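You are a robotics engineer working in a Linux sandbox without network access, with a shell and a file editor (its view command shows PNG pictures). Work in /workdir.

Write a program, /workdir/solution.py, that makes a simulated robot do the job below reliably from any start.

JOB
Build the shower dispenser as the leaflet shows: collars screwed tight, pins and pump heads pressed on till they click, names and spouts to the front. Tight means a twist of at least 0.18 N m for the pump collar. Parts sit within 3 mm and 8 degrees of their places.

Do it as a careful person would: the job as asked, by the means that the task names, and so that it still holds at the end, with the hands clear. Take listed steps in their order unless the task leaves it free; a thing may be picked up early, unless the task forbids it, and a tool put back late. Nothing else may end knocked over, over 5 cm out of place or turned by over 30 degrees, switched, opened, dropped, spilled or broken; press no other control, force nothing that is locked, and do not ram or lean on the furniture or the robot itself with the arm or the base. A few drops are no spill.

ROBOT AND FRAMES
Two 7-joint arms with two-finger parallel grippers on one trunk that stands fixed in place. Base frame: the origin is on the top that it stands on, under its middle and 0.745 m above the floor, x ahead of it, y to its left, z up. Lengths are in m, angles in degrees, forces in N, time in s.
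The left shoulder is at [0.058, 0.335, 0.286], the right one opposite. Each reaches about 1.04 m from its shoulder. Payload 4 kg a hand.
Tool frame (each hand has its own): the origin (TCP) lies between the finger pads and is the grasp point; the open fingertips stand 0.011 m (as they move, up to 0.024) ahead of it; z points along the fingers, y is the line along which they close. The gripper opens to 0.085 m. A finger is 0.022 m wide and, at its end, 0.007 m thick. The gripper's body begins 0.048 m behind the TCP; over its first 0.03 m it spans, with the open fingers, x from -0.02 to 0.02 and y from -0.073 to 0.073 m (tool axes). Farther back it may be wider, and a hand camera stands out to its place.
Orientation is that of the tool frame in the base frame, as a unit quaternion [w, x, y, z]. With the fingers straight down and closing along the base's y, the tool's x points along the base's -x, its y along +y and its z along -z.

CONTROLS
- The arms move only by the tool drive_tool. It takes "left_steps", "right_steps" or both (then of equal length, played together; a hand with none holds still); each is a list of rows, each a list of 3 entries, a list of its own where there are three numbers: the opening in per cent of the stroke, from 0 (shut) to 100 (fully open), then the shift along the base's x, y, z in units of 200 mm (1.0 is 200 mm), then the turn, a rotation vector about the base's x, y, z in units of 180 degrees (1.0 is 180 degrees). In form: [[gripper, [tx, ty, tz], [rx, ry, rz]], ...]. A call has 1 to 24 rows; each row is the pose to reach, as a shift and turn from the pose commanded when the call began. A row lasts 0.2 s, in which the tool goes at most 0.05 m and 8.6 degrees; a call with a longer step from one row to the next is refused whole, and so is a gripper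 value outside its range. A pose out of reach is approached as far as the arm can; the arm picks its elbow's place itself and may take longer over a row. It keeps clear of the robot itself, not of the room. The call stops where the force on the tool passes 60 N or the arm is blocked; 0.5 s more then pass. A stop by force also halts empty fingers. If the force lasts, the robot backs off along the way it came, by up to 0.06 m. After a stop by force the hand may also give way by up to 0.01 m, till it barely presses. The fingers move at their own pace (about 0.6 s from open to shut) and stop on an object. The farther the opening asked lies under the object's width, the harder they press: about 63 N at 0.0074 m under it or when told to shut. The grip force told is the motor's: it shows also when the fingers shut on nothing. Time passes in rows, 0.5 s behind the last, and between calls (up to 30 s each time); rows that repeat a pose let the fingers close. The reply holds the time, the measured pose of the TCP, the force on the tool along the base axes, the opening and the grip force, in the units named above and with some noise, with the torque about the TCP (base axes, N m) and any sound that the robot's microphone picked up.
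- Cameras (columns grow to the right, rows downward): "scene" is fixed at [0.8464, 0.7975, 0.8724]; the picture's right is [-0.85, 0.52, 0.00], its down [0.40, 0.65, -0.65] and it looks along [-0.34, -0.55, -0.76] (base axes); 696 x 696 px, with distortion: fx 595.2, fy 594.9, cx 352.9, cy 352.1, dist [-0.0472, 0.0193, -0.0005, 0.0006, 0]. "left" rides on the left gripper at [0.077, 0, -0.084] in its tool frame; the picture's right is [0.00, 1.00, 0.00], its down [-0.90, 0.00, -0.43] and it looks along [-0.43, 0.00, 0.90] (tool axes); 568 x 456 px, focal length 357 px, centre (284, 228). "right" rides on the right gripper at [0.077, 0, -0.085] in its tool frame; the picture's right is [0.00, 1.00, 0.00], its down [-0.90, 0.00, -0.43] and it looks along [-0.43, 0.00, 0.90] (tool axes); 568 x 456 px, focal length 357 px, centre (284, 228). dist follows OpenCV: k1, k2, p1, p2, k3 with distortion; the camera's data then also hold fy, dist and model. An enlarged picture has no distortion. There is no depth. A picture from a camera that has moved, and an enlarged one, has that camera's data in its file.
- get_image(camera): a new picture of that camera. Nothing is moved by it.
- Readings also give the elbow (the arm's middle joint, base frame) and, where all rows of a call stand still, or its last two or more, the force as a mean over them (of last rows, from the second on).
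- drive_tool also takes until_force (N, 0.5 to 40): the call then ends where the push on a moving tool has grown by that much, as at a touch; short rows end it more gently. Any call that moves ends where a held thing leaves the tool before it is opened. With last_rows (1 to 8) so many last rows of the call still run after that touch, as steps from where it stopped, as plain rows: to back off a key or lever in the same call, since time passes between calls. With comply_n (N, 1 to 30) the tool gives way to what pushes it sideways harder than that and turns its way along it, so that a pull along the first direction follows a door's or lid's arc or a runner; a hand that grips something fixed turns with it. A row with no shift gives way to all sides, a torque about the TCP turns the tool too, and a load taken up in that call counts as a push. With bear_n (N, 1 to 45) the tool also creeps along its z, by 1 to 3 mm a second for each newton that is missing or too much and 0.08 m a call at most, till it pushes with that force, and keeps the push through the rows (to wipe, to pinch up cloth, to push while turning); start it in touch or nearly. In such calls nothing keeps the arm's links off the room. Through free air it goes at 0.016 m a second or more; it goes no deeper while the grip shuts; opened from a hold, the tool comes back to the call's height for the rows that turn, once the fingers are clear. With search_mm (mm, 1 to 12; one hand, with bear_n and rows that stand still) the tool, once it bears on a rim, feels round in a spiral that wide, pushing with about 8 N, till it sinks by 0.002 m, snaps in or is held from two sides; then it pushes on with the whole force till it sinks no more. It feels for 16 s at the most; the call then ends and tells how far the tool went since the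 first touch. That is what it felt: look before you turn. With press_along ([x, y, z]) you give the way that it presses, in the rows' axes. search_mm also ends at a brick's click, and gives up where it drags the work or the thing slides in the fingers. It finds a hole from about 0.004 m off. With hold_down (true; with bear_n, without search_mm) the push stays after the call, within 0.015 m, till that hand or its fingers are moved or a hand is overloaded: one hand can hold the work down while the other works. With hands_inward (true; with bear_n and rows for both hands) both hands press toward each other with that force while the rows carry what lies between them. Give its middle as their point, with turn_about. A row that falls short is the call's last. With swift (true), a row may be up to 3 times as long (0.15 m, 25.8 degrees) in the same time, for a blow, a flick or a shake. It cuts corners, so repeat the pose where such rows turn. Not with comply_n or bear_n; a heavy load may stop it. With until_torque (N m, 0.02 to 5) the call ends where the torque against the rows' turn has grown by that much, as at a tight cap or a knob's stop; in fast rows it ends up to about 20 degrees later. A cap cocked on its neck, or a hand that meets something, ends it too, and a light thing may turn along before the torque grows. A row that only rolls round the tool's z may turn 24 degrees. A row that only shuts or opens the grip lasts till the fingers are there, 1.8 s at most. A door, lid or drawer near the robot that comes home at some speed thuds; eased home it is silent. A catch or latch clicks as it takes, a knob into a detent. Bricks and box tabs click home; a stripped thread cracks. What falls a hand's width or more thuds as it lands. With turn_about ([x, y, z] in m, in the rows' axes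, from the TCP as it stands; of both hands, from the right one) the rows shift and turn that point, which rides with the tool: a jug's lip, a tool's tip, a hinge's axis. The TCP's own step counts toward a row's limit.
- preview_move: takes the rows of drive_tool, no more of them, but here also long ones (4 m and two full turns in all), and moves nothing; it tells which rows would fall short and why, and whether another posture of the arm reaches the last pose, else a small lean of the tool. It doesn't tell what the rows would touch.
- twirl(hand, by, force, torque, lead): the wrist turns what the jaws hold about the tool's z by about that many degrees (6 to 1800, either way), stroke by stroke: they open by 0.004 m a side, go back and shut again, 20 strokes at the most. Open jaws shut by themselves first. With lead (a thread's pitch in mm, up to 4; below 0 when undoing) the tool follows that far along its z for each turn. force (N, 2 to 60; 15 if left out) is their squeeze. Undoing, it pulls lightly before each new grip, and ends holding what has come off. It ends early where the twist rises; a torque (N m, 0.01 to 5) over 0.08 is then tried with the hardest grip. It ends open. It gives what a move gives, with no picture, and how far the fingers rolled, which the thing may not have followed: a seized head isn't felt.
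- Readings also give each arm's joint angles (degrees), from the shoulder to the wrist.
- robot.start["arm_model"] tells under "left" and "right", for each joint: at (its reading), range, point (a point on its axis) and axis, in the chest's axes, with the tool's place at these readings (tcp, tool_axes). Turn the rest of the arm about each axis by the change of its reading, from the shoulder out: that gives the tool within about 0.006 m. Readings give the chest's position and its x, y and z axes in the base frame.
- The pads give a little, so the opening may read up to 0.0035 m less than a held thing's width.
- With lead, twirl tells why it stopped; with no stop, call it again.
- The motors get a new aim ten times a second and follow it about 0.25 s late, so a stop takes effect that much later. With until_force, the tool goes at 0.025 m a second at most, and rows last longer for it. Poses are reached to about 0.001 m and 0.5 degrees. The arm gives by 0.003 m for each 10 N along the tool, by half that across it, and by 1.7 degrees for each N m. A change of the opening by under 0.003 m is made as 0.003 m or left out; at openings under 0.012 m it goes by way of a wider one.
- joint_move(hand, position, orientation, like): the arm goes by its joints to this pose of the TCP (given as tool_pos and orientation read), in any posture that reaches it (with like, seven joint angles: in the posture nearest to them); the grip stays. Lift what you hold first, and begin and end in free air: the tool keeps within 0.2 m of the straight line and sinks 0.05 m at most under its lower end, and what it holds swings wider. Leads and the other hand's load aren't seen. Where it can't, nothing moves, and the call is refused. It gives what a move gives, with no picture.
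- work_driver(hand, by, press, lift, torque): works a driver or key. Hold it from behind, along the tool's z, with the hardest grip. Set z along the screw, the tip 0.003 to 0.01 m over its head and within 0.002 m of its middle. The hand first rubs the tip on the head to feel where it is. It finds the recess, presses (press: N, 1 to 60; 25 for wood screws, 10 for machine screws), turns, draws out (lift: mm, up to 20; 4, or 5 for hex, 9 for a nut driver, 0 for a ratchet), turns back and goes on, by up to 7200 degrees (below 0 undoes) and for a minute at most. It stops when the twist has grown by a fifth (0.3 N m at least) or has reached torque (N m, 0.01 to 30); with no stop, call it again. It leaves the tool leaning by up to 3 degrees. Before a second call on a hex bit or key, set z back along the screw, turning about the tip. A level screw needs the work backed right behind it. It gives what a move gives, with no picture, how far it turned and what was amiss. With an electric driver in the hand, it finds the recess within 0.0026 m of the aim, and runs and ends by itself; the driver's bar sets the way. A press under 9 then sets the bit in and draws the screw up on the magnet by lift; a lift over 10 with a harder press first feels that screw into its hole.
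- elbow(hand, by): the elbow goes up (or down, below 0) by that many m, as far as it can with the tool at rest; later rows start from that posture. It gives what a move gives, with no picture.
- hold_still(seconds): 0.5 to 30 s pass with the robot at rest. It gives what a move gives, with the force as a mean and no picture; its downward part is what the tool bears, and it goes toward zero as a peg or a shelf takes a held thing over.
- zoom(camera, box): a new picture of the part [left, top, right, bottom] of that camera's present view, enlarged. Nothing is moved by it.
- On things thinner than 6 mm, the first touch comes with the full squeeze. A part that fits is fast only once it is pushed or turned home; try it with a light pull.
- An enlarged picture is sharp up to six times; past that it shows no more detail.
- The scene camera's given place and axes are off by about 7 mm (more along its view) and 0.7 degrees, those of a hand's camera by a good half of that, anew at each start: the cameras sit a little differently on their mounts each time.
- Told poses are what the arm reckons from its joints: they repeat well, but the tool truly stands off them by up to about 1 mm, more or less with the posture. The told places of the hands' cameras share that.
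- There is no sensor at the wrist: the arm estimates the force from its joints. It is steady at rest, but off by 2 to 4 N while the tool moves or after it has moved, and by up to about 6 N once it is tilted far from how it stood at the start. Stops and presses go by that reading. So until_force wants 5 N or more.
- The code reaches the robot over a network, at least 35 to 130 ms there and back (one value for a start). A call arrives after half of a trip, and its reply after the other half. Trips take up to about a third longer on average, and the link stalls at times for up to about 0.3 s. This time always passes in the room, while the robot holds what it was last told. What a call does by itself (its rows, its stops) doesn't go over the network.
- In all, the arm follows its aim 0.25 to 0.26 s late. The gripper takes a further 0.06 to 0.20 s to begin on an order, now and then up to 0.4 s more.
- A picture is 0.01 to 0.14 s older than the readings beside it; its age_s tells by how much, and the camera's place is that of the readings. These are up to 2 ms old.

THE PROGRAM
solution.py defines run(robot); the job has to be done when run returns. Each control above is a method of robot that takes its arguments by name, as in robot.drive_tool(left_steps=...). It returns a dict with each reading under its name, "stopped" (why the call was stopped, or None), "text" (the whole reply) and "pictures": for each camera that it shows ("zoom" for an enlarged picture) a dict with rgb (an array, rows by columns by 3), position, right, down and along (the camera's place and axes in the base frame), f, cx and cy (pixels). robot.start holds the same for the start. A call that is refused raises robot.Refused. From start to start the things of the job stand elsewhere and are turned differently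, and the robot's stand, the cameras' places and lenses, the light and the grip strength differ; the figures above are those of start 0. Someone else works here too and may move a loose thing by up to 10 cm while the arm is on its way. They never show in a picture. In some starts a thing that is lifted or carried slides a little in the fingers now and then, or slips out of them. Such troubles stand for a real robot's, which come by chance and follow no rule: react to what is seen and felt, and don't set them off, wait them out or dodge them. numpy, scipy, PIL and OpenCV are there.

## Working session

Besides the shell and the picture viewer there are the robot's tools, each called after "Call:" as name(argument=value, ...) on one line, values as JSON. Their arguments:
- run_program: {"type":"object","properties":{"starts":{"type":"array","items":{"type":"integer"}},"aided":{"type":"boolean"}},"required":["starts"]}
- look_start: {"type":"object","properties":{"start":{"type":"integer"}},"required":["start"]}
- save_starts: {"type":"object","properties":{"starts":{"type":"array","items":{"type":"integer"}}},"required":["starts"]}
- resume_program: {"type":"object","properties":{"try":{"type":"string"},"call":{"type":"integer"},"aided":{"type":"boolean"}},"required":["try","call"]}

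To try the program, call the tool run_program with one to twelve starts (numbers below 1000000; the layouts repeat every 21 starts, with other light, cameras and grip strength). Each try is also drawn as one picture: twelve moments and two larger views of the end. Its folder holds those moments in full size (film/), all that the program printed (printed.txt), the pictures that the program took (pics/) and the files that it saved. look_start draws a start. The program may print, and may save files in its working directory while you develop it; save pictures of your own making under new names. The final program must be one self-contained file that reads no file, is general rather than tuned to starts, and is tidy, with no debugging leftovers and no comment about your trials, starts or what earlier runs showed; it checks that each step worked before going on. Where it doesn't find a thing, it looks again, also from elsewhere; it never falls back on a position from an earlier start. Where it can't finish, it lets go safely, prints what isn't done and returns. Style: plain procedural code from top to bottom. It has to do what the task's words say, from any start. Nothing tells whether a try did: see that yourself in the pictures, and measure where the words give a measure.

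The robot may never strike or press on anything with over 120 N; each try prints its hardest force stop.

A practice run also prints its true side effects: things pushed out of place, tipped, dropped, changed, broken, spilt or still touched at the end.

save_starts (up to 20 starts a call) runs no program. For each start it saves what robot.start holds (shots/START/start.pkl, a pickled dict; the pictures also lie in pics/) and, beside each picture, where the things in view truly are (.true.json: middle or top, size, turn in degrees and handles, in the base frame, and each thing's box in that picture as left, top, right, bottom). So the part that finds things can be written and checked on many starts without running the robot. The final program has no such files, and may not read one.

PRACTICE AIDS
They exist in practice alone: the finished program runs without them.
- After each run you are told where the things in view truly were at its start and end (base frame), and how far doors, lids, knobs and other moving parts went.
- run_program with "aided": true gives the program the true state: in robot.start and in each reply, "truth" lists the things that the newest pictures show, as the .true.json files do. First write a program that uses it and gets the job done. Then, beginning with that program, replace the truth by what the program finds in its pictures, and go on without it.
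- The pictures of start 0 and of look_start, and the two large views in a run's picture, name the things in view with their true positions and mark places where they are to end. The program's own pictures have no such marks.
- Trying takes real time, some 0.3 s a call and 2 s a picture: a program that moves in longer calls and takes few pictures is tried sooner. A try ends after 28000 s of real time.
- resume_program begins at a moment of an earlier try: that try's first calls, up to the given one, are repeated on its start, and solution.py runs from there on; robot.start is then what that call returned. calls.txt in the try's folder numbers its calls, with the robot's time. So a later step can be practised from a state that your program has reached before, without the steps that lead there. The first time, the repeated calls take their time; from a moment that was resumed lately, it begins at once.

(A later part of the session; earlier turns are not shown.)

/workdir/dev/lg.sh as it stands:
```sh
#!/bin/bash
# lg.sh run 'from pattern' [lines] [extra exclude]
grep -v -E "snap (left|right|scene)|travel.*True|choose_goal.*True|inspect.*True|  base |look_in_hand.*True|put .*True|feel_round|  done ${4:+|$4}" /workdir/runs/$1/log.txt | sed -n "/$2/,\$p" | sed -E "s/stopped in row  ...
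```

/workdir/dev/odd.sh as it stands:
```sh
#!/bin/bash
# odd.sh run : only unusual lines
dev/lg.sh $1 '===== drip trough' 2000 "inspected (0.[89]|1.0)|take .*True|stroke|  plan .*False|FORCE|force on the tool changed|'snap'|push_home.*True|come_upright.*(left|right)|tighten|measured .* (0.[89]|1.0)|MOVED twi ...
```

Call:
run_program(starts=[42,43,44,45,46,47,51,54,55,57,58,59], aided=true)

```text
start 42: the program ran to its end; ended at 1154 s after 794 calls; force stops 0; side effects: none; picture: runs/024_start42/film.png
truly, at the start (base frame, m): refill bottle middle [0.4, 0.018, 0.064], turned 21.0 degrees; name plate middle [0.605, -0.079, 0.027], turned 90.0 degrees; dosing pump middle [0.4, 0.435, 0.078], turned 90.0 degrees; refill bottle middle [0.427, -0.202, 0.022], turned -21.0 degrees; name plate middle [0.605, 0.085, 0.027], turned 90.0 degrees; dosing pump middle [0.4, 0.517, 0.078], turned 90.0 degrees; refill bottle middle [0.4, 0.085, 0.064], turned 90.0 degrees; name plate middle [0.605, 0.003, 0.027], turned 90.0 degrees; dosing pump middle [0.4, 0.599, 0.078], turned 90.0 degrees; locking bar middle [0.59, 0.26, 0.025], turned 90.0 degrees; drip trough middle [0.468, 0.0, 0.02], turned 90.0 degrees; drip grid middle [0.572, -0.016, 0.023], turned -90.0 degrees; pump collar middle [0.482, 0.44, 0.022], turned -175.0 degrees; pump head middle [0.544, 0.435, 0.021], turned 90.0 degrees; pump collar middle [0.465, 0.517, 0.022], turned 90.0 degrees; pump head middle [0.544, 0.517, 0.021], turned 90.0 degrees
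truly, at the end (base frame, m): refill bottle middle [0.435, 0.199, 0.07], turned 0.0 degrees; name plate middle [0.465, 0.199, 0.039], turned 90.0 degrees; dosing pump middle [0.436, 0.323, 0.09], turned 56.0 degrees; refill bottle middle [0.436, 0.261, 0.07], turned 180.0 degrees; name plate middle [0.465, 0.261, 0.039], turned 90.0 degrees; dosing pump middle [0.436, 0.198, 0.09], turned 55.0 degrees; refill bottle middle [0.436, 0.323, 0.07], turned 180.0 degrees; name plate middle [0.465, 0.322, 0.039], turned 90.0 degrees; dosing pump middle [0.436, 0.26, 0.09], turned 30.0 degrees; locking bar middle [0.436, 0.261, 0.104], turned 90.0 degrees; drip trough middle [0.494, 0.26, 0.026], turned 90.0 degrees; drip grid middle [0.495, 0.26, 0.032], turned -90.0 degrees; pump collar middle [0.436, 0.261, 0.117], turned 143.0 degrees; pump head middle [0.454, 0.198, 0.153], turned 90.0 degrees; pump collar middle [0.436, 0.323, 0.117], turned 44.0 degrees; pump head middle [0.454, 0.26, 0.153], turned 90.0 degrees
The dispenser is built.

start 43: the program ran to its end; ended at 1280 s after 843 calls; force stops 0; side effects: none; picture: runs/024_start43/film.png
truly, at the start (base frame, m): refill bottle middle [0.45, -0.047, 0.064], turned 90.0 degrees; name plate middle [0.655, -0.129, 0.027], turned 90.0 degrees; dosing pump middle [0.45, 0.385, 0.078], turned 90.0 degrees; refill bottle middle [0.486, -0.249, 0.022], turned -24.0 degrees; name plate middle [0.655, 0.035, 0.027], turned 90.0 degrees; dosing pump middle [0.45, 0.467, 0.078], turned 90.0 degrees; refill bottle middle [0.45, 0.035, 0.064], turned 90.0 degrees; name plate middle [0.655, -0.047, 0.027], turned 90.0 degrees; dosing pump middle [0.45, 0.549, 0.078], turned 90.0 degrees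; locking bar middle [0.64, 0.21, 0.025], turned 90.0 degrees; drip trough middle [0.518, -0.05, 0.02], turned 90.0 degrees; drip grid middle [0.592, -0.05, 0.023], turned 90.0 degrees; pump collar middle [0.515, 0.385, 0.022], turned 90.0 degrees; pump head middle [0.594, 0.385, 0.021], turned 90.0 degrees; pump collar middle [0.497, 0.464, 0.022], turned -174.0 degrees; pump head middle [0.594, 0.467, 0.021], turned 90.0 degrees
truly, at the end (base frame, m): refill bottle middle [0.485, 0.148, 0.07], turned 90.0 degrees; name plate middle [0.515, 0.149, 0.039], turned 90.0 degrees; dosing pump middle [0.486, 0.272, 0.09], turned 60.0 degrees; refill bottle middle [0.486, 0.21, 0.07], turned 179.0 degrees; name plate middle [0.516, 0.21, 0.039], turned 90.0 degrees; dosing pump middle [0.486, 0.21, 0.09], turned 32.0 degrees; refill bottle middle [0.486, 0.272, 0.07], turned 180.0 degrees; name plate middle [0.515, 0.272, 0.039], turned 90.0 degrees; dosing pump middle [0.485, 0.149, 0.09], turned 9.0 degrees; locking bar middle [0.486, 0.211, 0.104], turned 90.0 degrees; drip trough middle [0.545, 0.21, 0.026], turned 90.0 degrees; drip grid middle [0.545, 0.21, 0.032], turned 90.0 degrees; pump collar middle [0.486, 0.272, 0.117], turned 78.0 degrees; pump head middle [0.505, 0.272, 0.153], turned 89.0 degrees; pump collar middle [0.485, 0.148, 0.117], turned 112.0 degrees; pump head middle [0.504, 0.148, 0.153], turned 89.0 degrees
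The dispenser is built.

start 44: the program ran to its end; ended at 1349 s after 888 calls; force stops 0; side effects: none; picture: runs/024_start44/film.png
truly, at the start (base frame, m): refill bottle middle [0.214, -0.069, 0.064], turned 45.0 degrees; name plate middle [0.301, -0.272, 0.027], turned 45.0 degrees; dosing pump middle [0.52, 0.237, 0.078], turned 45.0 degrees; refill bottle middle [0.107, -0.228, 0.022], turned 156.0 degrees; name plate middle [0.417, -0.156, 0.027], turned 45.0 degrees; dosing pump middle [0.578, 0.295, 0.078], turned 45.0 degrees; refill bottle middle [0.353, 0.118, 0.064], turned 52.0 degrees; name plate middle [0.359, -0.214, 0.027], turned 45.0 degrees; dosing pump middle [0.636, 0.353, 0.078], turned 45.0 degrees; locking bar middle [0.53, -0.021, 0.025], turned 45.0 degrees; drip trough middle [0.26, -0.119, 0.02], turned 45.0 degrees; drip grid middle [0.313, -0.171, 0.023], turned 45.0 degrees; pump collar middle [0.566, 0.191, 0.022], turned 45.0 degrees; pump head middle [0.621, 0.135, 0.021], turned 45.0 degrees; pump collar middle [0.641, 0.242, 0.022], turned 129.0 degrees; pump head middle [0.679, 0.193, 0.021], turned 45.0 degrees
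truly, at the end (base frame, m): refill bottle middle [0.378, 0.045, 0.07], turned 45.0 degrees; name plate middle [0.399, 0.023, 0.039], turned 45.0 degrees; dosing pump middle [0.466, 0.132, 0.09], turned 37.0 degrees; refill bottle middle [0.421, 0.088, 0.07], turned 134.0 degrees; name plate middle [0.442, 0.067, 0.039], turned 45.0 degrees; dosing pump middle [0.377, 0.045, 0.091], turned 59.0 degrees; refill bottle middle [0.466, 0.132, 0.07], turned 135.0 degrees; name plate middle [0.486, 0.11, 0.039], turned 45.0 degrees; dosing pump middle [0.422, 0.088, 0.09], turned -13.0 degrees; locking bar middle [0.422, 0.088, 0.104], turned 45.0 degrees; drip trough middle [0.464, 0.046, 0.026], turned 45.0 degrees; drip grid middle [0.464, 0.046, 0.032], turned 45.0 degrees; pump collar middle [0.378, 0.045, 0.117], turned 49.0 degrees; pump head middle [0.434, 0.075, 0.153], turned 44.0 degrees; pump collar middle [0.466, 0.132, 0.117], turned 88.0 degrees; pump head middle [0.479, 0.119, 0.153], turned 45.0 degrees
The dispenser is built.

start 45: the program ran to its end; ended at 1505 s after 966 calls; force stops 0; side effects: none; picture: runs/024_start45/film.png
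truly, at the start (base frame, m): refill bottle middle [0.45, -0.047, 0.064], turned 90.0 degrees; name plate middle [0.655, -0.129, 0.027], turned 90.0 degrees; dosing pump middle [0.45, 0.385, 0.078], turned 90.0 degrees; refill bottle middle [0.501, -0.254, 0.022], turned -61.0 degrees; name plate middle [0.655, 0.035, 0.027], turned 90.0 degrees; dosing pump middle [0.45, 0.467, 0.078], turned 90.0 degrees; refill bottle middle [0.45, 0.035, 0.064], turned 90.0 degrees; name plate middle [0.655, -0.047, 0.027], turned 90.0 degrees; dosing pump middle [0.45, 0.549, 0.078], turned 90.0 degrees; locking bar middle [0.64, 0.21, 0.025], turned 90.0 degrees; drip trough middle [0.512, -0.032, 0.02], turned 90.0 degrees; drip grid middle [0.588, -0.07, 0.023], turned 101.0 degrees; pump collar middle [0.498, 0.402, 0.022], turned -164.0 degrees; pump head middle [0.587, 0.39, 0.021], turned -93.0 degrees; pump collar middle [0.515, 0.467, 0.022], turned 90.0 degrees; pump head middle [0.594, 0.467, 0.021], turned 90.0 degrees
truly, at the end (base frame, m): refill bottle middle [0.484, 0.148, 0.07], turned 90.0 degrees; name plate middle [0.515, 0.149, 0.039], turned 90.0 degrees; dosing pump middle [0.484, 0.211, 0.091], turned 63.0 degrees; refill bottle middle [0.485, 0.211, 0.07], turned 0.0 degrees; name plate middle [0.515, 0.211, 0.039], turned 90.0 degrees; dosing pump middle [0.484, 0.147, 0.091], turned 30.0 degrees; refill bottle middle [0.485, 0.272, 0.07], turned 90.0 degrees; name plate middle [0.515, 0.273, 0.039], turned 90.0 degrees; dosing pump middle [0.485, 0.271, 0.09], turned 35.0 degrees; locking bar middle [0.485, 0.21, 0.104], turned 90.0 degrees; drip trough middle [0.545, 0.21, 0.026], turned 90.0 degrees; drip grid middle [0.545, 0.21, 0.032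], turned 90.0 degrees; pump collar middle [0.485, 0.211, 0.117], turned 176.0 degrees; pump head middle [0.504, 0.272, 0.153], turned 90.0 degrees; pump collar middle [0.485, 0.272, 0.117], turned 79.0 degrees; pump head middle [0.503, 0.211, 0.153], turned 90.0 degrees
The dispenser is built.

start 46: the program ran to its end; ended at 1330 s after 884 calls; force stops 0; side effects: none; picture: runs/024_start46/film.png
truly, at the start (base frame, m): refill bottle middle [0.216, -0.042, 0.064], turned 36.0 degrees; name plate middle [0.301, -0.272, 0.027], turned 45.0 degrees; dosing pump middle [0.52, 0.237, 0.078], turned 45.0 degrees; refill bottle middle [0.045, -0.184, 0.022], turned -81.0 degrees; name plate middle [0.417, -0.156, 0.027], turned 45.0 degrees; dosing pump middle [0.578, 0.295, 0.078], turned 45.0 degrees; refill bottle middle [0.279, 0.045, 0.064], turned -60.0 degrees; name plate middle [0.359, -0.214, 0.027], turned 45.0 degrees; dosing pump middle [0.636, 0.353, 0.078], turned 45.0 degrees; locking bar middle [0.53, -0.021, 0.025], turned 45.0 degrees; drip trough middle [0.26, -0.119, 0.02], turned 45.0 degrees; drip grid middle [0.313, -0.171, 0.023], turned 45.0 degrees; pump collar middle [0.566, 0.191, 0.022], turned 45.0 degrees; pump head middle [0.621, 0.135, 0.021], turned 45.0 degrees; pump collar middle [0.624, 0.249, 0.022], turned 45.0 degrees; pump head middle [0.679, 0.193, 0.021], turned 45.0 degrees
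truly, at the end (base frame, m): refill bottle middle [0.378, 0.045, 0.07], turned 45.0 degrees; name plate middle [0.398, 0.023, 0.039], turned 45.0 degrees; dosing pump middle [0.466, 0.132, 0.09], turned 50.0 degrees; refill bottle middle [0.422, 0.089, 0.07], turned 45.0 degrees; name plate middle [0.442, 0.067, 0.039], turned 45.0 degrees; dosing pump middle [0.422, 0.089, 0.09], turned 32.0 degrees; refill bottle middle [0.465, 0.132, 0.07], turned -46.0 degrees; name plate middle [0.487, 0.111, 0.039], turned 45.0 degrees; dosing pump middle [0.377, 0.045, 0.09], turned 16.0 degrees; locking bar middle [0.422, 0.088, 0.104], turned 45.0 degrees; drip trough middle [0.464, 0.045, 0.026], turned 45.0 degrees; drip grid middle [0.464, 0.045, 0.032], turned 45.0 degrees; pump collar middle [0.422, 0.089, 0.117], turned -3.0 degrees; pump head middle [0.479, 0.119, 0.153], turned 45.0 degrees; pump collar middle [0.465, 0.132, 0.117], turned 33.0 degrees; pump head middle [0.435, 0.076, 0.153], turned 45.0 degrees
The dispenser is built.

start 47: the program ran to its end; ended at 1226 s after 803 calls; force stops 0; side effects: none; picture: runs/024_start47/film.png
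truly, at the start (base frame, m): refill bottle middle [0.013, -0.177, 0.022], turned -64.0 degrees; name plate middle [0.301, -0.272, 0.027], turned 45.0 degrees; dosing pump middle [0.52, 0.237, 0.078], turned 45.0 degrees; refill bottle middle [0.193, -0.064, 0.064], turned 44.0 degrees; name plate middle [0.417, -0.156, 0.027], turned 45.0 degrees; dosing pump middle [0.578, 0.295, 0.078], turned 45.0 degrees; refill bottle middle [0.272, -0.011, 0.064], turned 45.0 degrees; name plate middle [0.359, -0.214, 0.027], turned 45.0 degrees; dosing pump middle [0.636, 0.353, 0.078], turned 45.0 degrees; locking bar middle [0.53, -0.021, 0.025], turned 45.0 degrees; drip trough middle [0.26, -0.119, 0.02], turned 45.0 degrees; drip grid middle [0.313, -0.171, 0.023], turned 45.0 degrees; pump collar middle [0.566, 0.191, 0.022], turned 45.0 degrees; pump head middle [0.621, 0.135, 0.021], turned 45.0 degrees; pump collar middle [0.612, 0.235, 0.022], turned 144.0 degrees; pump head middle [0.679, 0.193, 0.021], turned 45.0 degrees
truly, at the end (base frame, m): refill bottle middle [0.378, 0.045, 0.07], turned 135.0 degrees; name plate middle [0.399, 0.024, 0.039], turned 45.0 degrees; dosing pump middle [0.422, 0.089, 0.09], turned 5.0 degrees; refill bottle middle [0.421, 0.09, 0.07], turned 45.0 degrees; name plate middle [0.442, 0.068, 0.039], turned 45.0 degrees; dosing pump middle [0.377, 0.045, 0.09], turned -16.0 degrees; refill bottle middle [0.465, 0.134, 0.07], turned 45.0 degrees; name plate middle [0.486, 0.111, 0.039], turned 45.0 degrees; dosing pump middle [0.464, 0.134, 0.09], turned 13.0 degrees; locking bar middle [0.422, 0.089, 0.104], turned 45.0 degrees; drip trough middle [0.464, 0.046, 0.026], turned 45.0 degrees; drip grid middle [0.465, 0.046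, 0.032], turned 45.0 degrees; pump collar middle [0.421, 0.09, 0.117], turned -3.0 degrees; pump head middle [0.435, 0.076, 0.153], turned 44.0 degrees; pump collar middle [0.465, 0.134, 0.117], turned 98.0 degrees; pump head middle [0.39, 0.032, 0.153], turned 45.0 degrees
The dispenser is built.

start 51: the simulator could not run this start; take another

start 54: the program ran to its end; ended at 1191 s after 822 calls; force stops 0; side effects: none; picture: runs/024_start54/film.png
truly, at the start (base frame, m): refill bottle middle [0.214, -0.069, 0.064], turned 45.0 degrees; name plate middle [0.301, -0.272, 0.027], turned 45.0 degrees; dosing pump middle [0.52, 0.237, 0.078], turned 45.0 degrees; refill bottle middle [0.152, -0.107, 0.064], turned -168.0 degrees; name plate middle [0.417, -0.156, 0.027], turned 45.0 degrees; dosing pump middle [0.578, 0.295, 0.078], turned 45.0 degrees; refill bottle middle [0.257, 0.01, 0.064], turned -140.0 degrees; name plate middle [0.359, -0.214, 0.027], turned 45.0 degrees; dosing pump middle [0.636, 0.353, 0.078], turned 45.0 degrees; locking bar middle [0.53, -0.021, 0.025], turned 45.0 degrees; drip trough middle [0.26, -0.119, 0.02], turned 45.0 degrees; drip grid middle [0.313, -0.171, 0.023], turned 45.0 degrees; pump collar middle [0.566, 0.191, 0.022], turned 45.0 degrees; pump head middle [0.621, 0.135, 0.021], turned 45.0 degrees; pump collar middle [0.608, 0.242, 0.022], turned 10.0 degrees; pump head middle [0.679, 0.193, 0.021], turned 45.0 degrees
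truly, at the end (base frame, m): refill bottle middle [0.378, 0.044, 0.07], turned 45.0 degrees; name plate middle [0.399, 0.024, 0.039], turned 45.0 degrees; dosing pump middle [0.466, 0.132, 0.09], turned 12.0 degrees; refill bottle middle [0.421, 0.089, 0.07], turned -135.0 degrees; name plate middle [0.443, 0.067, 0.039], turned 45.0 degrees; dosing pump middle [0.421, 0.088, 0.09], turned -20.0 degrees; refill bottle middle [0.465, 0.132, 0.07], turned -136.0 degrees; name plate middle [0.487, 0.111, 0.039], turned 45.0 degrees; dosing pump middle [0.378, 0.044, 0.09], turned -17.0 degrees; locking bar middle [0.422, 0.088, 0.104], turned 45.0 degrees; drip trough middle [0.464, 0.047, 0.026], turned 45.0 degrees; drip grid middle [0.463, 0.047, 0.032], turned 45.0 degrees; pump collar middle [0.378, 0.044, 0.117], turned 33.0 degrees; pump head middle [0.479, 0.119, 0.153], turned 45.0 degrees; pump collar middle [0.421, 0.089, 0.117], turned -3.0 degrees; pump head middle [0.435, 0.075, 0.153], turned 45.0 degrees
The dispenser is built.

start 55: the program ran to its end; ended at 2468 s after 1716 calls; force stops 0; side effects: none; picture: runs/024_start55/film.png
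truly, at the start (base frame, m): refill bottle middle [0.25, -0.104, 0.064], turned 45.0 degrees; name plate middle [0.337, -0.307, 0.027], turned 45.0 degrees; dosing pump middle [0.555, 0.202, 0.078], turned 45.0 degrees; refill bottle middle [0.044, -0.172, 0.022], turned -108.0 degrees; name plate middle [0.453, -0.191, 0.027], turned 45.0 degrees; dosing pump middle [0.613, 0.26, 0.078], turned 45.0 degrees; refill bottle middle [0.308, -0.046, 0.064], turned 45.0 degrees; name plate middle [0.395, -0.249, 0.027], turned 45.0 degrees; dosing pump middle [0.671, 0.317, 0.078], turned 45.0 degrees; locking bar middle [0.566, -0.057, 0.025], turned 45.0 degrees; drip trough middle [0.296, -0.154, 0.02], turned 45.0 degrees; drip grid middle [0.348, -0.206, 0.023], turned 45.0 degrees; pump collar middle [0.601, 0.156, 0.022], turned 45.0 degrees; pump head middle [0.653, 0.098, 0.021], turned -46.0 degrees; pump collar middle [0.659, 0.214, 0.022], turned 45.0 degrees; pump head middle [0.715, 0.158, 0.021], turned 45.0 degrees
truly, at the end (base frame, m): refill bottle middle [0.412, 0.01, 0.072], turned 45.0 degrees; name plate middle [0.434, -0.011, 0.043], turned 45.0 degrees; dosing pump middle [0.453, 0.056, 0.092], turned 63.0 degrees; refill bottle middle [0.454, 0.055, 0.072], turned 45.0 degrees; name plate middle [0.478, 0.033, 0.043], turned 45.0 degrees; dosing pump middle [0.412, 0.011, 0.092], turned 69.0 degrees; refill bottle middle [0.498, 0.099, 0.072], turned 46.0 degrees; name plate middle [0.52, 0.076, 0.043], turned 45.0 degrees; dosing pump middle [0.497, 0.099, 0.092], turned 109.0 degrees; locking bar middle [0.454, 0.056, 0.105], turned 45.0 degrees; drip trough middle [0.499, 0.011, 0.031], turned 45.0 degrees; drip grid middle [0.499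, 0.013, 0.037], turned 45.0 degrees; pump collar middle [0.602, 0.155, 0.022], turned 45.0 degrees; pump head middle [0.654, 0.097, 0.021], turned -46.0 degrees; pump collar middle [0.329, -0.118, 0.022], turned 43.0 degrees; pump head middle [0.715, 0.158, 0.021], turned 45.0 degrees
Not done: collar of the green bottle, collar of the orange bottle, collar of the blue bottle, head of the green bottle, head of the orange bottle, head of the blue bottle

start 57: the program ran to its end; ended at 1269 s after 856 calls; force stops 0; side effects: none; picture: runs/024_start57/film.png
truly, at the start (base frame, m): refill bottle middle [0.431, -0.03, 0.064], turned -19.0 degrees; name plate middle [0.655, -0.129, 0.027], turned 90.0 degrees; dosing pump middle [0.45, 0.385, 0.078], turned 90.0 degrees; refill bottle middle [0.422, -0.148, 0.064], turned 161.0 degrees; name plate middle [0.655, 0.035, 0.027], turned 90.0 degrees; dosing pump middle [0.45, 0.467, 0.078], turned 90.0 degrees; refill bottle middle [0.45, 0.035, 0.064], turned 90.0 degrees; name plate middle [0.655, -0.047, 0.027], turned 90.0 degrees; dosing pump middle [0.45, 0.549, 0.078], turned 90.0 degrees; locking bar middle [0.64, 0.21, 0.025], turned 90.0 degrees; drip trough middle [0.518, -0.05, 0.02], turned 90.0 degrees; drip grid middle [0.599, -0.067, 0.023], turned -86.0 degrees; pump collar middle [0.529, 0.367, 0.022], turned 133.0 degrees; pump head middle [0.594, 0.385, 0.021], turned 90.0 degrees; pump collar middle [0.515, 0.467, 0.022], turned 90.0 degrees; pump head middle [0.594, 0.467, 0.021], turned 90.0 degrees
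truly, at the end (base frame, m): refill bottle middle [0.484, 0.148, 0.07], turned 0.0 degrees; name plate middle [0.514, 0.148, 0.039], turned 90.0 degrees; dosing pump middle [0.486, 0.271, 0.09], turned 74.0 degrees; refill bottle middle [0.485, 0.21, 0.07], turned 180.0 degrees; name plate middle [0.515, 0.211, 0.039], turned 90.0 degrees; dosing pump middle [0.485, 0.21, 0.09], turned 64.0 degrees; refill bottle middle [0.485, 0.272, 0.07], turned 90.0 degrees; name plate middle [0.515, 0.272, 0.039], turned 90.0 degrees; dosing pump middle [0.484, 0.149, 0.09], turned 51.0 degrees; locking bar middle [0.486, 0.21, 0.104], turned 90.0 degrees; drip trough middle [0.544, 0.209, 0.026], turned 90.0 degrees; drip grid middle [0.544, 0.208, 0.032], turned -91.0 degrees; pump collar middle [0.484, 0.148, 0.117], turned 91.0 degrees; pump head middle [0.504, 0.271, 0.153], turned 90.0 degrees; pump collar middle [0.485, 0.21, 0.117], turned 18.0 degrees; pump head middle [0.504, 0.21, 0.154], turned 90.0 degrees
The dispenser is built.

start 58: the program ran to its end; ended at 1470 s after 951 calls; force stops 0; side effects: none; picture: runs/024_start58/film.png
truly, at the start (base frame, m): refill bottle middle [0.25, -0.104, 0.064], turned 45.0 degrees; name plate middle [0.337, -0.307, 0.027], turned 45.0 degrees; dosing pump middle [0.555, 0.202, 0.078], turned 45.0 degrees; refill bottle middle [0.148, -0.174, 0.064], turned 136.0 degrees; name plate middle [0.453, -0.191, 0.027], turned 45.0 degrees; dosing pump middle [0.613, 0.26, 0.078], turned 45.0 degrees; refill bottle middle [0.32, 0.013, 0.064], turned 146.0 degrees; name plate middle [0.395, -0.249, 0.027], turned 45.0 degrees; dosing pump middle [0.671, 0.317, 0.078], turned 45.0 degrees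; locking bar middle [0.566, -0.057, 0.025], turned 45.0 degrees; drip trough middle [0.296, -0.154, 0.02], turned 45.0 degrees; drip grid middle [0.348, -0.206, 0.023], turned 45.0 degrees; pump collar middle [0.601, 0.156, 0.022], turned 45.0 degrees; pump head middle [0.663, 0.116, 0.021], turned -122.0 degrees; pump collar middle [0.676, 0.206, 0.022], turned 141.0 degrees; pump head middle [0.715, 0.158, 0.021], turned 45.0 degrees
truly, at the end (base frame, m): refill bottle middle [0.412, 0.009, 0.07], turned 45.0 degrees; name plate middle [0.434, -0.013, 0.039], turned 45.0 degrees; dosing pump middle [0.456, 0.052, 0.09], turned 16.0 degrees; refill bottle middle [0.456, 0.052, 0.07], turned 135.0 degrees; name plate middle [0.478, 0.03, 0.039], turned 45.0 degrees; dosing pump middle [0.413, 0.009, 0.09], turned -14.0 degrees; refill bottle middle [0.501, 0.097, 0.07], turned 135.0 degrees; name plate middle [0.521, 0.075, 0.039], turned 45.0 degrees; dosing pump middle [0.501, 0.096, 0.09], turned -13.0 degrees; locking bar middle [0.457, 0.052, 0.104], turned 45.0 degrees; drip trough middle [0.499, 0.009, 0.026], turned -135.0 degrees; drip grid middle [0.498, 0.008, 0.032], turned 45.0 degrees; pump collar middle [0.456, 0.052, 0.117], turned 31.0 degrees; pump head middle [0.469, 0.039, 0.153], turned 46.0 degrees; pump collar middle [0.501, 0.097, 0.117], turned 126.0 degrees; pump head middle [0.426, -0.004, 0.153], turned 45.0 degrees
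The dispenser is built.

start 59: the program ran to its end; ended at 1178 s after 828 calls; force stops 0; side effects: none; picture: runs/024_start59/film.png
truly, at the start (base frame, m): refill bottle middle [0.45, -0.047, 0.064], turned 90.0 degrees; name plate middle [0.655, -0.129, 0.027], turned 90.0 degrees; dosing pump middle [0.45, 0.385, 0.078], turned 90.0 degrees; refill bottle middle [0.434, -0.16, 0.064], turned 161.0 degrees; name plate middle [0.655, 0.035, 0.027], turned 90.0 degrees; dosing pump middle [0.45, 0.467, 0.078], turned 90.0 degrees; refill bottle middle [0.45, 0.035, 0.064], turned 90.0 degrees; name plate middle [0.655, -0.047, 0.027], turned 90.0 degrees; dosing pump middle [0.45, 0.549, 0.078], turned 90.0 degrees; locking bar middle [0.64, 0.21, 0.025], turned 90.0 degrees; drip trough middle [0.532, -0.121, 0.02], turned 89.0 degrees; drip grid middle [0.592, -0.05, 0.023], turned 90.0 degrees; pump collar middle [0.515, 0.385, 0.022], turned 90.0 degrees; pump head middle [0.594, 0.385, 0.021], turned 90.0 degrees; pump collar middle [0.507, 0.453, 0.022], turned 1.0 degrees; pump head middle [0.594, 0.467, 0.021], turned 90.0 degrees
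truly, at the end (base frame, m): refill bottle middle [0.485, 0.147, 0.07], turned 90.0 degrees; name plate middle [0.515, 0.147, 0.039], turned 90.0 degrees; dosing pump middle [0.486, 0.272, 0.09], turned 91.0 degrees; refill bottle middle [0.486, 0.21, 0.07], turned 180.0 degrees; name plate middle [0.516, 0.209, 0.039], turned 90.0 degrees; dosing pump middle [0.485, 0.147, 0.09], turned 28.0 degrees; refill bottle middle [0.486, 0.272, 0.07], turned 90.0 degrees; name plate middle [0.515, 0.271, 0.039], turned 90.0 degrees; dosing pump middle [0.487, 0.21, 0.091], turned 35.0 degrees; locking bar middle [0.486, 0.21, 0.104], turned 90.0 degrees; drip trough middle [0.546, 0.21, 0.026], turned 90.0 degrees; drip grid middle [0.546, 0.21, 0.032], turned 90.0 degrees; pump collar middle [0.486, 0.272, 0.117], turned 79.0 degrees; pump head middle [0.505, 0.272, 0.153], turned 90.0 degrees; pump collar middle [0.485, 0.147, 0.117], turned -42.0 degrees; pump head middle [0.504, 0.146, 0.153], turned 89.0 degrees
The dispenser is built.
```

```bash
cd /workdir; dev/odd.sh runs/024_start55 70 3 2>/dev/null || dev/odd.sh 024_start55 70 3
```

```text
(no output)
```

View /workdir/runs/024_start55/film.png

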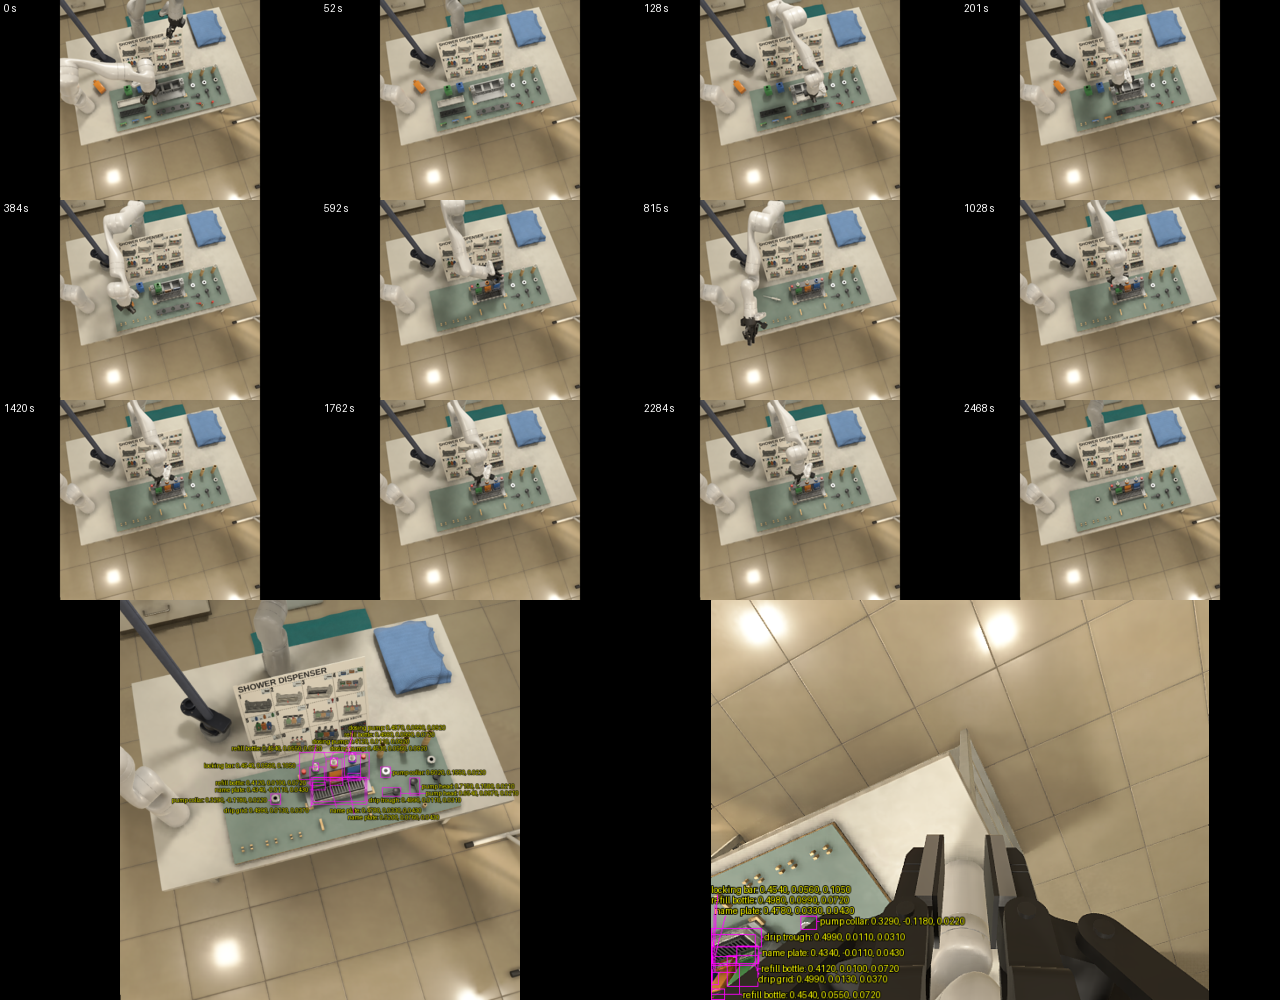

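```bash
cd /workdir && cat dev/lg.sh; cat dev/fl.sh; grep -n -E "=====|MOVED.*(trough|grid)|FORCE|  base " runs/024_start55/log.txt | cut -c1-170 | head -90
```

```text
#!/bin/bash
# lg.sh run 'from pattern' [lines] [extra exclude]
grep -v -E "snap (left|right|scene)|travel.*True|choose_goal.*True|inspect.*True|  base |look_in_hand.*True|put .*True|feel_round|  done ${4:+|$4}" /workdir/runs/$1/log.txt | sed -n "/$2/,\$p" | sed -E "s/stopped in row [0-9]+ \((left|right) hand\): //g; s/the force on the tool changed by as much as was asked[^']*', [^}]*/FORCE/; s/it sank and bears again[^']*'/SANK/; s/the held thing left the tool[^}]*/LEFT/; s/ of the / /g; s/ cpu0\.[0-9]//; s/  +/ /g; s/([0-9]\.[0-9][0-9])[0-9]+/\1/g" | cut -c1-150 | head -${3:-100}
#!/bin/bash
# fl.sh run 'header regex' lines : condensed log of one part from its first drop on
dev/lg.sh $1 "===== $2" 5000 'recognise|look_from|short|seek.*False|survey|travel|heard|last look|stroke|inspect .*False|take .*True|find .*True|put .*False' | sed -E '/FAILED/q; 2,${/=====/q}' | sed -E "s/^ *[0-9]+ //; s/(pump|collar|head) (green|orange|blue) bottle/\1 \2/; s/drive_tool //; s/ cpu.*//; s/ yaw.*//; s/(-?[0-9][0-9]+)\.[0-9]?([] ,])/\1\2/g; s/, W\[[^]]*\], ([0-9.]+, )/ \1/; s/'//g" | head -${3:-20} | cut -c1-120
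109:  56   47.1  ===== drip trough
124:  76  123.8   base [-0.8 -0.3 -0.2 -0.1  0.1  0. ]
128:  79  129.6   MOVED drive_tool drip trough [61.  1. 18.] -> [60.  1. 14.] tilt 0 0 yaw 45.0 45.0 in tool [ 1. -1.  3.] dist 36
133:  87  134.9  base [ 0.2  0.4  0.1  0.1 -0.3  0. ]
136:  87  134.9  ===== drip grid
151: 107  157.3   base [-0.1  0.1  0.3  0.1  0.2  0. ]
154: 110  162.1   MOVED drive_tool drip grid [61.  0. 26.] -> [62.  1. 20.] tilt 0 0 yaw 45.0 45.0 in tool [1. 1. 6.] dist 36
159: 118  167.3  base [ 0.2 -0.1  0.   0.1 -0.1 -0.2]
162: 118  167.3  ===== green name plate
178: 138  193.0   base [-0.2 -0.1 -0.2 -0.1  0.1  0.1]
185: 149  203.2  base [-0.   0.2 -0.1  0.   0.   0. ]
188: 149  203.2  ===== orange name plate
209: 172  237.2   base [ 0.1 -0.2  0.3 -0.1 -0.  -0. ]
217: 183  247.8  base [-0.   0.2 -0.1  0.   0.  -0. ]
220: 183  247.8  ===== blue name plate
235: 203  269.1   base [-0.2 -0.2 -0.3 -0.  -0.1  0. ]
243: 214  279.6  base [0.3 0.1 0.1 0.1 0.  0. ]
246: 214  279.6  ===== green bottle
261: 234  301.0   base [-0.1  0.3  0.6  0.1 -0.1  0.1]
268: 245  313.7  base [-0.   0.  -0.4 -0.   0.2 -0.1]
271: 245  313.7  ===== orange bottle
307: 295  403.0   base [ 0.6 -0.2  0.6 -0.2 -0.2  0.1]
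314: 306  415.9  base [-0.6  0.1 -0.7  0.1  0.3 -0.1]
317: 306  415.9  ===== blue bottle
332: 326  437.0   base [ 0.4 -0.2  0.2 -0.1 -0.1  0.2]
339: 337  449.3  base [-0.2  0.2 -0.1  0.1  0.1 -0.1]
342: 337  449.3  ===== locking bar
357: 356  469.5   base [-0.1 -3.7 -0.7 -0.   0.  -0.1]
364: 367  480.3  base [ 0.4  3.8  0.5  0.1 -0.2  0.1]
367: 367  480.3  ===== first pin
382: 385  504.2   base [-0.1  0.1 -0.2 -0.1  0.3 -0. ]
392: 403  519.8  base [-0.2 -0.1 -0.2  0.  -0.  -0.1]
395: 403  519.8  ===== second pin
430: 450  591.8   base [0. 0. 0. 0. 0. 0.]
438: 467  606.3  base [-0.1 -0.2  0.1 -0.1 -0.   0.1]
444: 475  615.2    base [ 0.   0.2  0.7 -0.  -0.1 -0.2]
454: 491  628.7  base [ 0.2 -0.  -0.2 -0.  -0.   0. ]
457: 491  628.7  ===== pump of the green bottle
472: 508  647.7   base [ 0.3  0.4  0.   0.2 -0.  -0.1]
479: 520  662.2  base [ 0.2 -0.  -0.4 -0.1  0.  -0.2]
482: 520  662.2  ===== pump of the orange bottle
497: 537  680.4   base [-0.7 -0.  -0.   0.1  0.2  0.2]
504: 549  695.5  base [ 0.3 -0.2  0.3  0.  -0.1 -0. ]
507: 549  695.5  ===== pump of the blue bottle
591: 629  844.2    MOVED joint_move drip trough [61.  0. 14.] -> [59.  2. 19.] tilt 0 4 yaw 45.0 45.0 in tool [-308.   52.  141.] dist 201
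592: 629  844.2    MOVED joint_move drip grid [61.  1. 20.] -> [58.  2. 25.] tilt 0 4 yaw 45.0 45.0 in tool [-304.   52.  141.] dist 195
652: 685  933.1   base [0. 0. 0. 0. 0. 0.]
673: 697  948.2  base [-2.1  1.5 -0.3 -0.1 -0.   0.7]
676: 697  948.2  ===== collar of the green bottle
692: 718  977.3   base [-0.3 -2.2 -1.4  0.1  0.2  0. ]
702: 726  986.6   base [-0.   0.1  1.1 -0.  -0.1  0. ]
712: 734  995.8   base [ 0.3 -0.5 -0.  -0.   0.1  0.1]
722: 742 1006.5   base [-0.2  0.1  0.1  0.  -0.   0.1]
733: 750 1030.7   base [-0.1 -0.1 -0.2 -0.   0.   0. ]
761: 781 1071.9   base [-1.4 -1.2 -1.1 -0.   0.  -0.1]
771: 789 1095.7   base [ 0.3 -0.   0.3  0.  -0.  -0.1]
781: 797 1108.2   base [-2.3  0.5  1.1  0.  -0.1 -0. ]
791: 805 1131.4   base [-0.  -0.3 -0.8 -0.   0.1 -0.1]
801: 813 1154.5   base [-0.2  0.2  0.1 -0.   0.   0. ]
829: 844 1195.2   base [ 1.1  0.3  1.7 -0.  -0.1 -0.2]
839: 852 1207.5   base [-0.1  0.1  0.2 -0.  -0.   0. ]
849: 860 1217.9   base [ 0.   0.2 -0.   0.   0.   0. ]
859: 868 1242.0   base [-0.   0.1  0.4 -0.   0.   0. ]
869: 876 1254.3   base [ 0.2  0.1 -0.3  0.  -0.  -0. ]
897: 907 1291.0   base [-0.2 -0.1  0.3 -0.  -0.   0.1]
907: 915 1300.4   base [ 0.3 -0.5 -1.   0.   0.  -0.1]
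917: 923 1310.5   base [ 0.  -0.1  0.4 -0.  -0.   0. ]
927: 931 1320.2   base [-0.3  0.1  0.3  0.  -0.   0. ]
937: 939 1333.7   base [ 0.2  0.3 -0.2 -0.   0.  -0.1]
966: 970 1374.8   base [-0.2 -0.   0.1  0.  -0.   0. ]
977: 978 1392.0   base [ 0.4  0.1 -0.1 -0.   0.   0. ]
987: 986 1406.3   base [-0.3 -0.  -0.  -0.   0.   0. ]
997: 994 1416.8   base [-0.   0.2 -0.   0.  -0.  -0. ]
1007:1002 1440.2   base [ 0.1  0.4  1.  -0.  -0.   0. ]
1038:1034 1483.6   base [-0.7 -0.9 -3.2  0.1  0.1  0. ]
1049:1042 1493.4   base [ 0.1  0.   0.2 -0.   0.  -0. ]
1059:1050 1517.1   base [-0.2  0.4  1.2 -0.  -0.1  0.1]
1070:1058 1540.4   base [ 0.4 -0.2 -1.2 -0.   0.  -0.1]
1084:1066 1565.6   base [ 2.4  0.1  1.  -0.   0.   0. ]
1119:1098 1606.7   base [-1.9 -0.   1.1 -0.  -0.1  0.1]
1129:1106 1630.0   base [-0.2  0.3  0.7 -0.   0.   0.1]
1139:1114 1653.2   base [ 0.2 -0.1 -0.3  0.  -0.1 -0.1]
1150:1122 1676.6   base [ 0.2 -0.2 -0.4  0.   0.  -0.1]
1160:1130 1699.7   base [-0.3 -0.   0.1  0.  -0.   0. ]
1191:1162 1738.8   base [ 0.2  0.1 -0.4  0.   0.  -0.1]
1201:1170 1748.4   base [-0.4 -0.1  0.2 -0.  -0.   0. ]
1211:1178 1759.8   base [ 0.1  0.1  0.3 -0.  -0.   0. ]
1221:1186 1771.2   base [ 0.1 -0.  -0.5  0.   0.  -0. ]
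1231:1194 1782.9   base [ 0.4  0.   0.3  0.  -0.   0. ]
1261:1226 1822.9   base [-0.  -0.1 -0.1  0.   0.   0. ]
```

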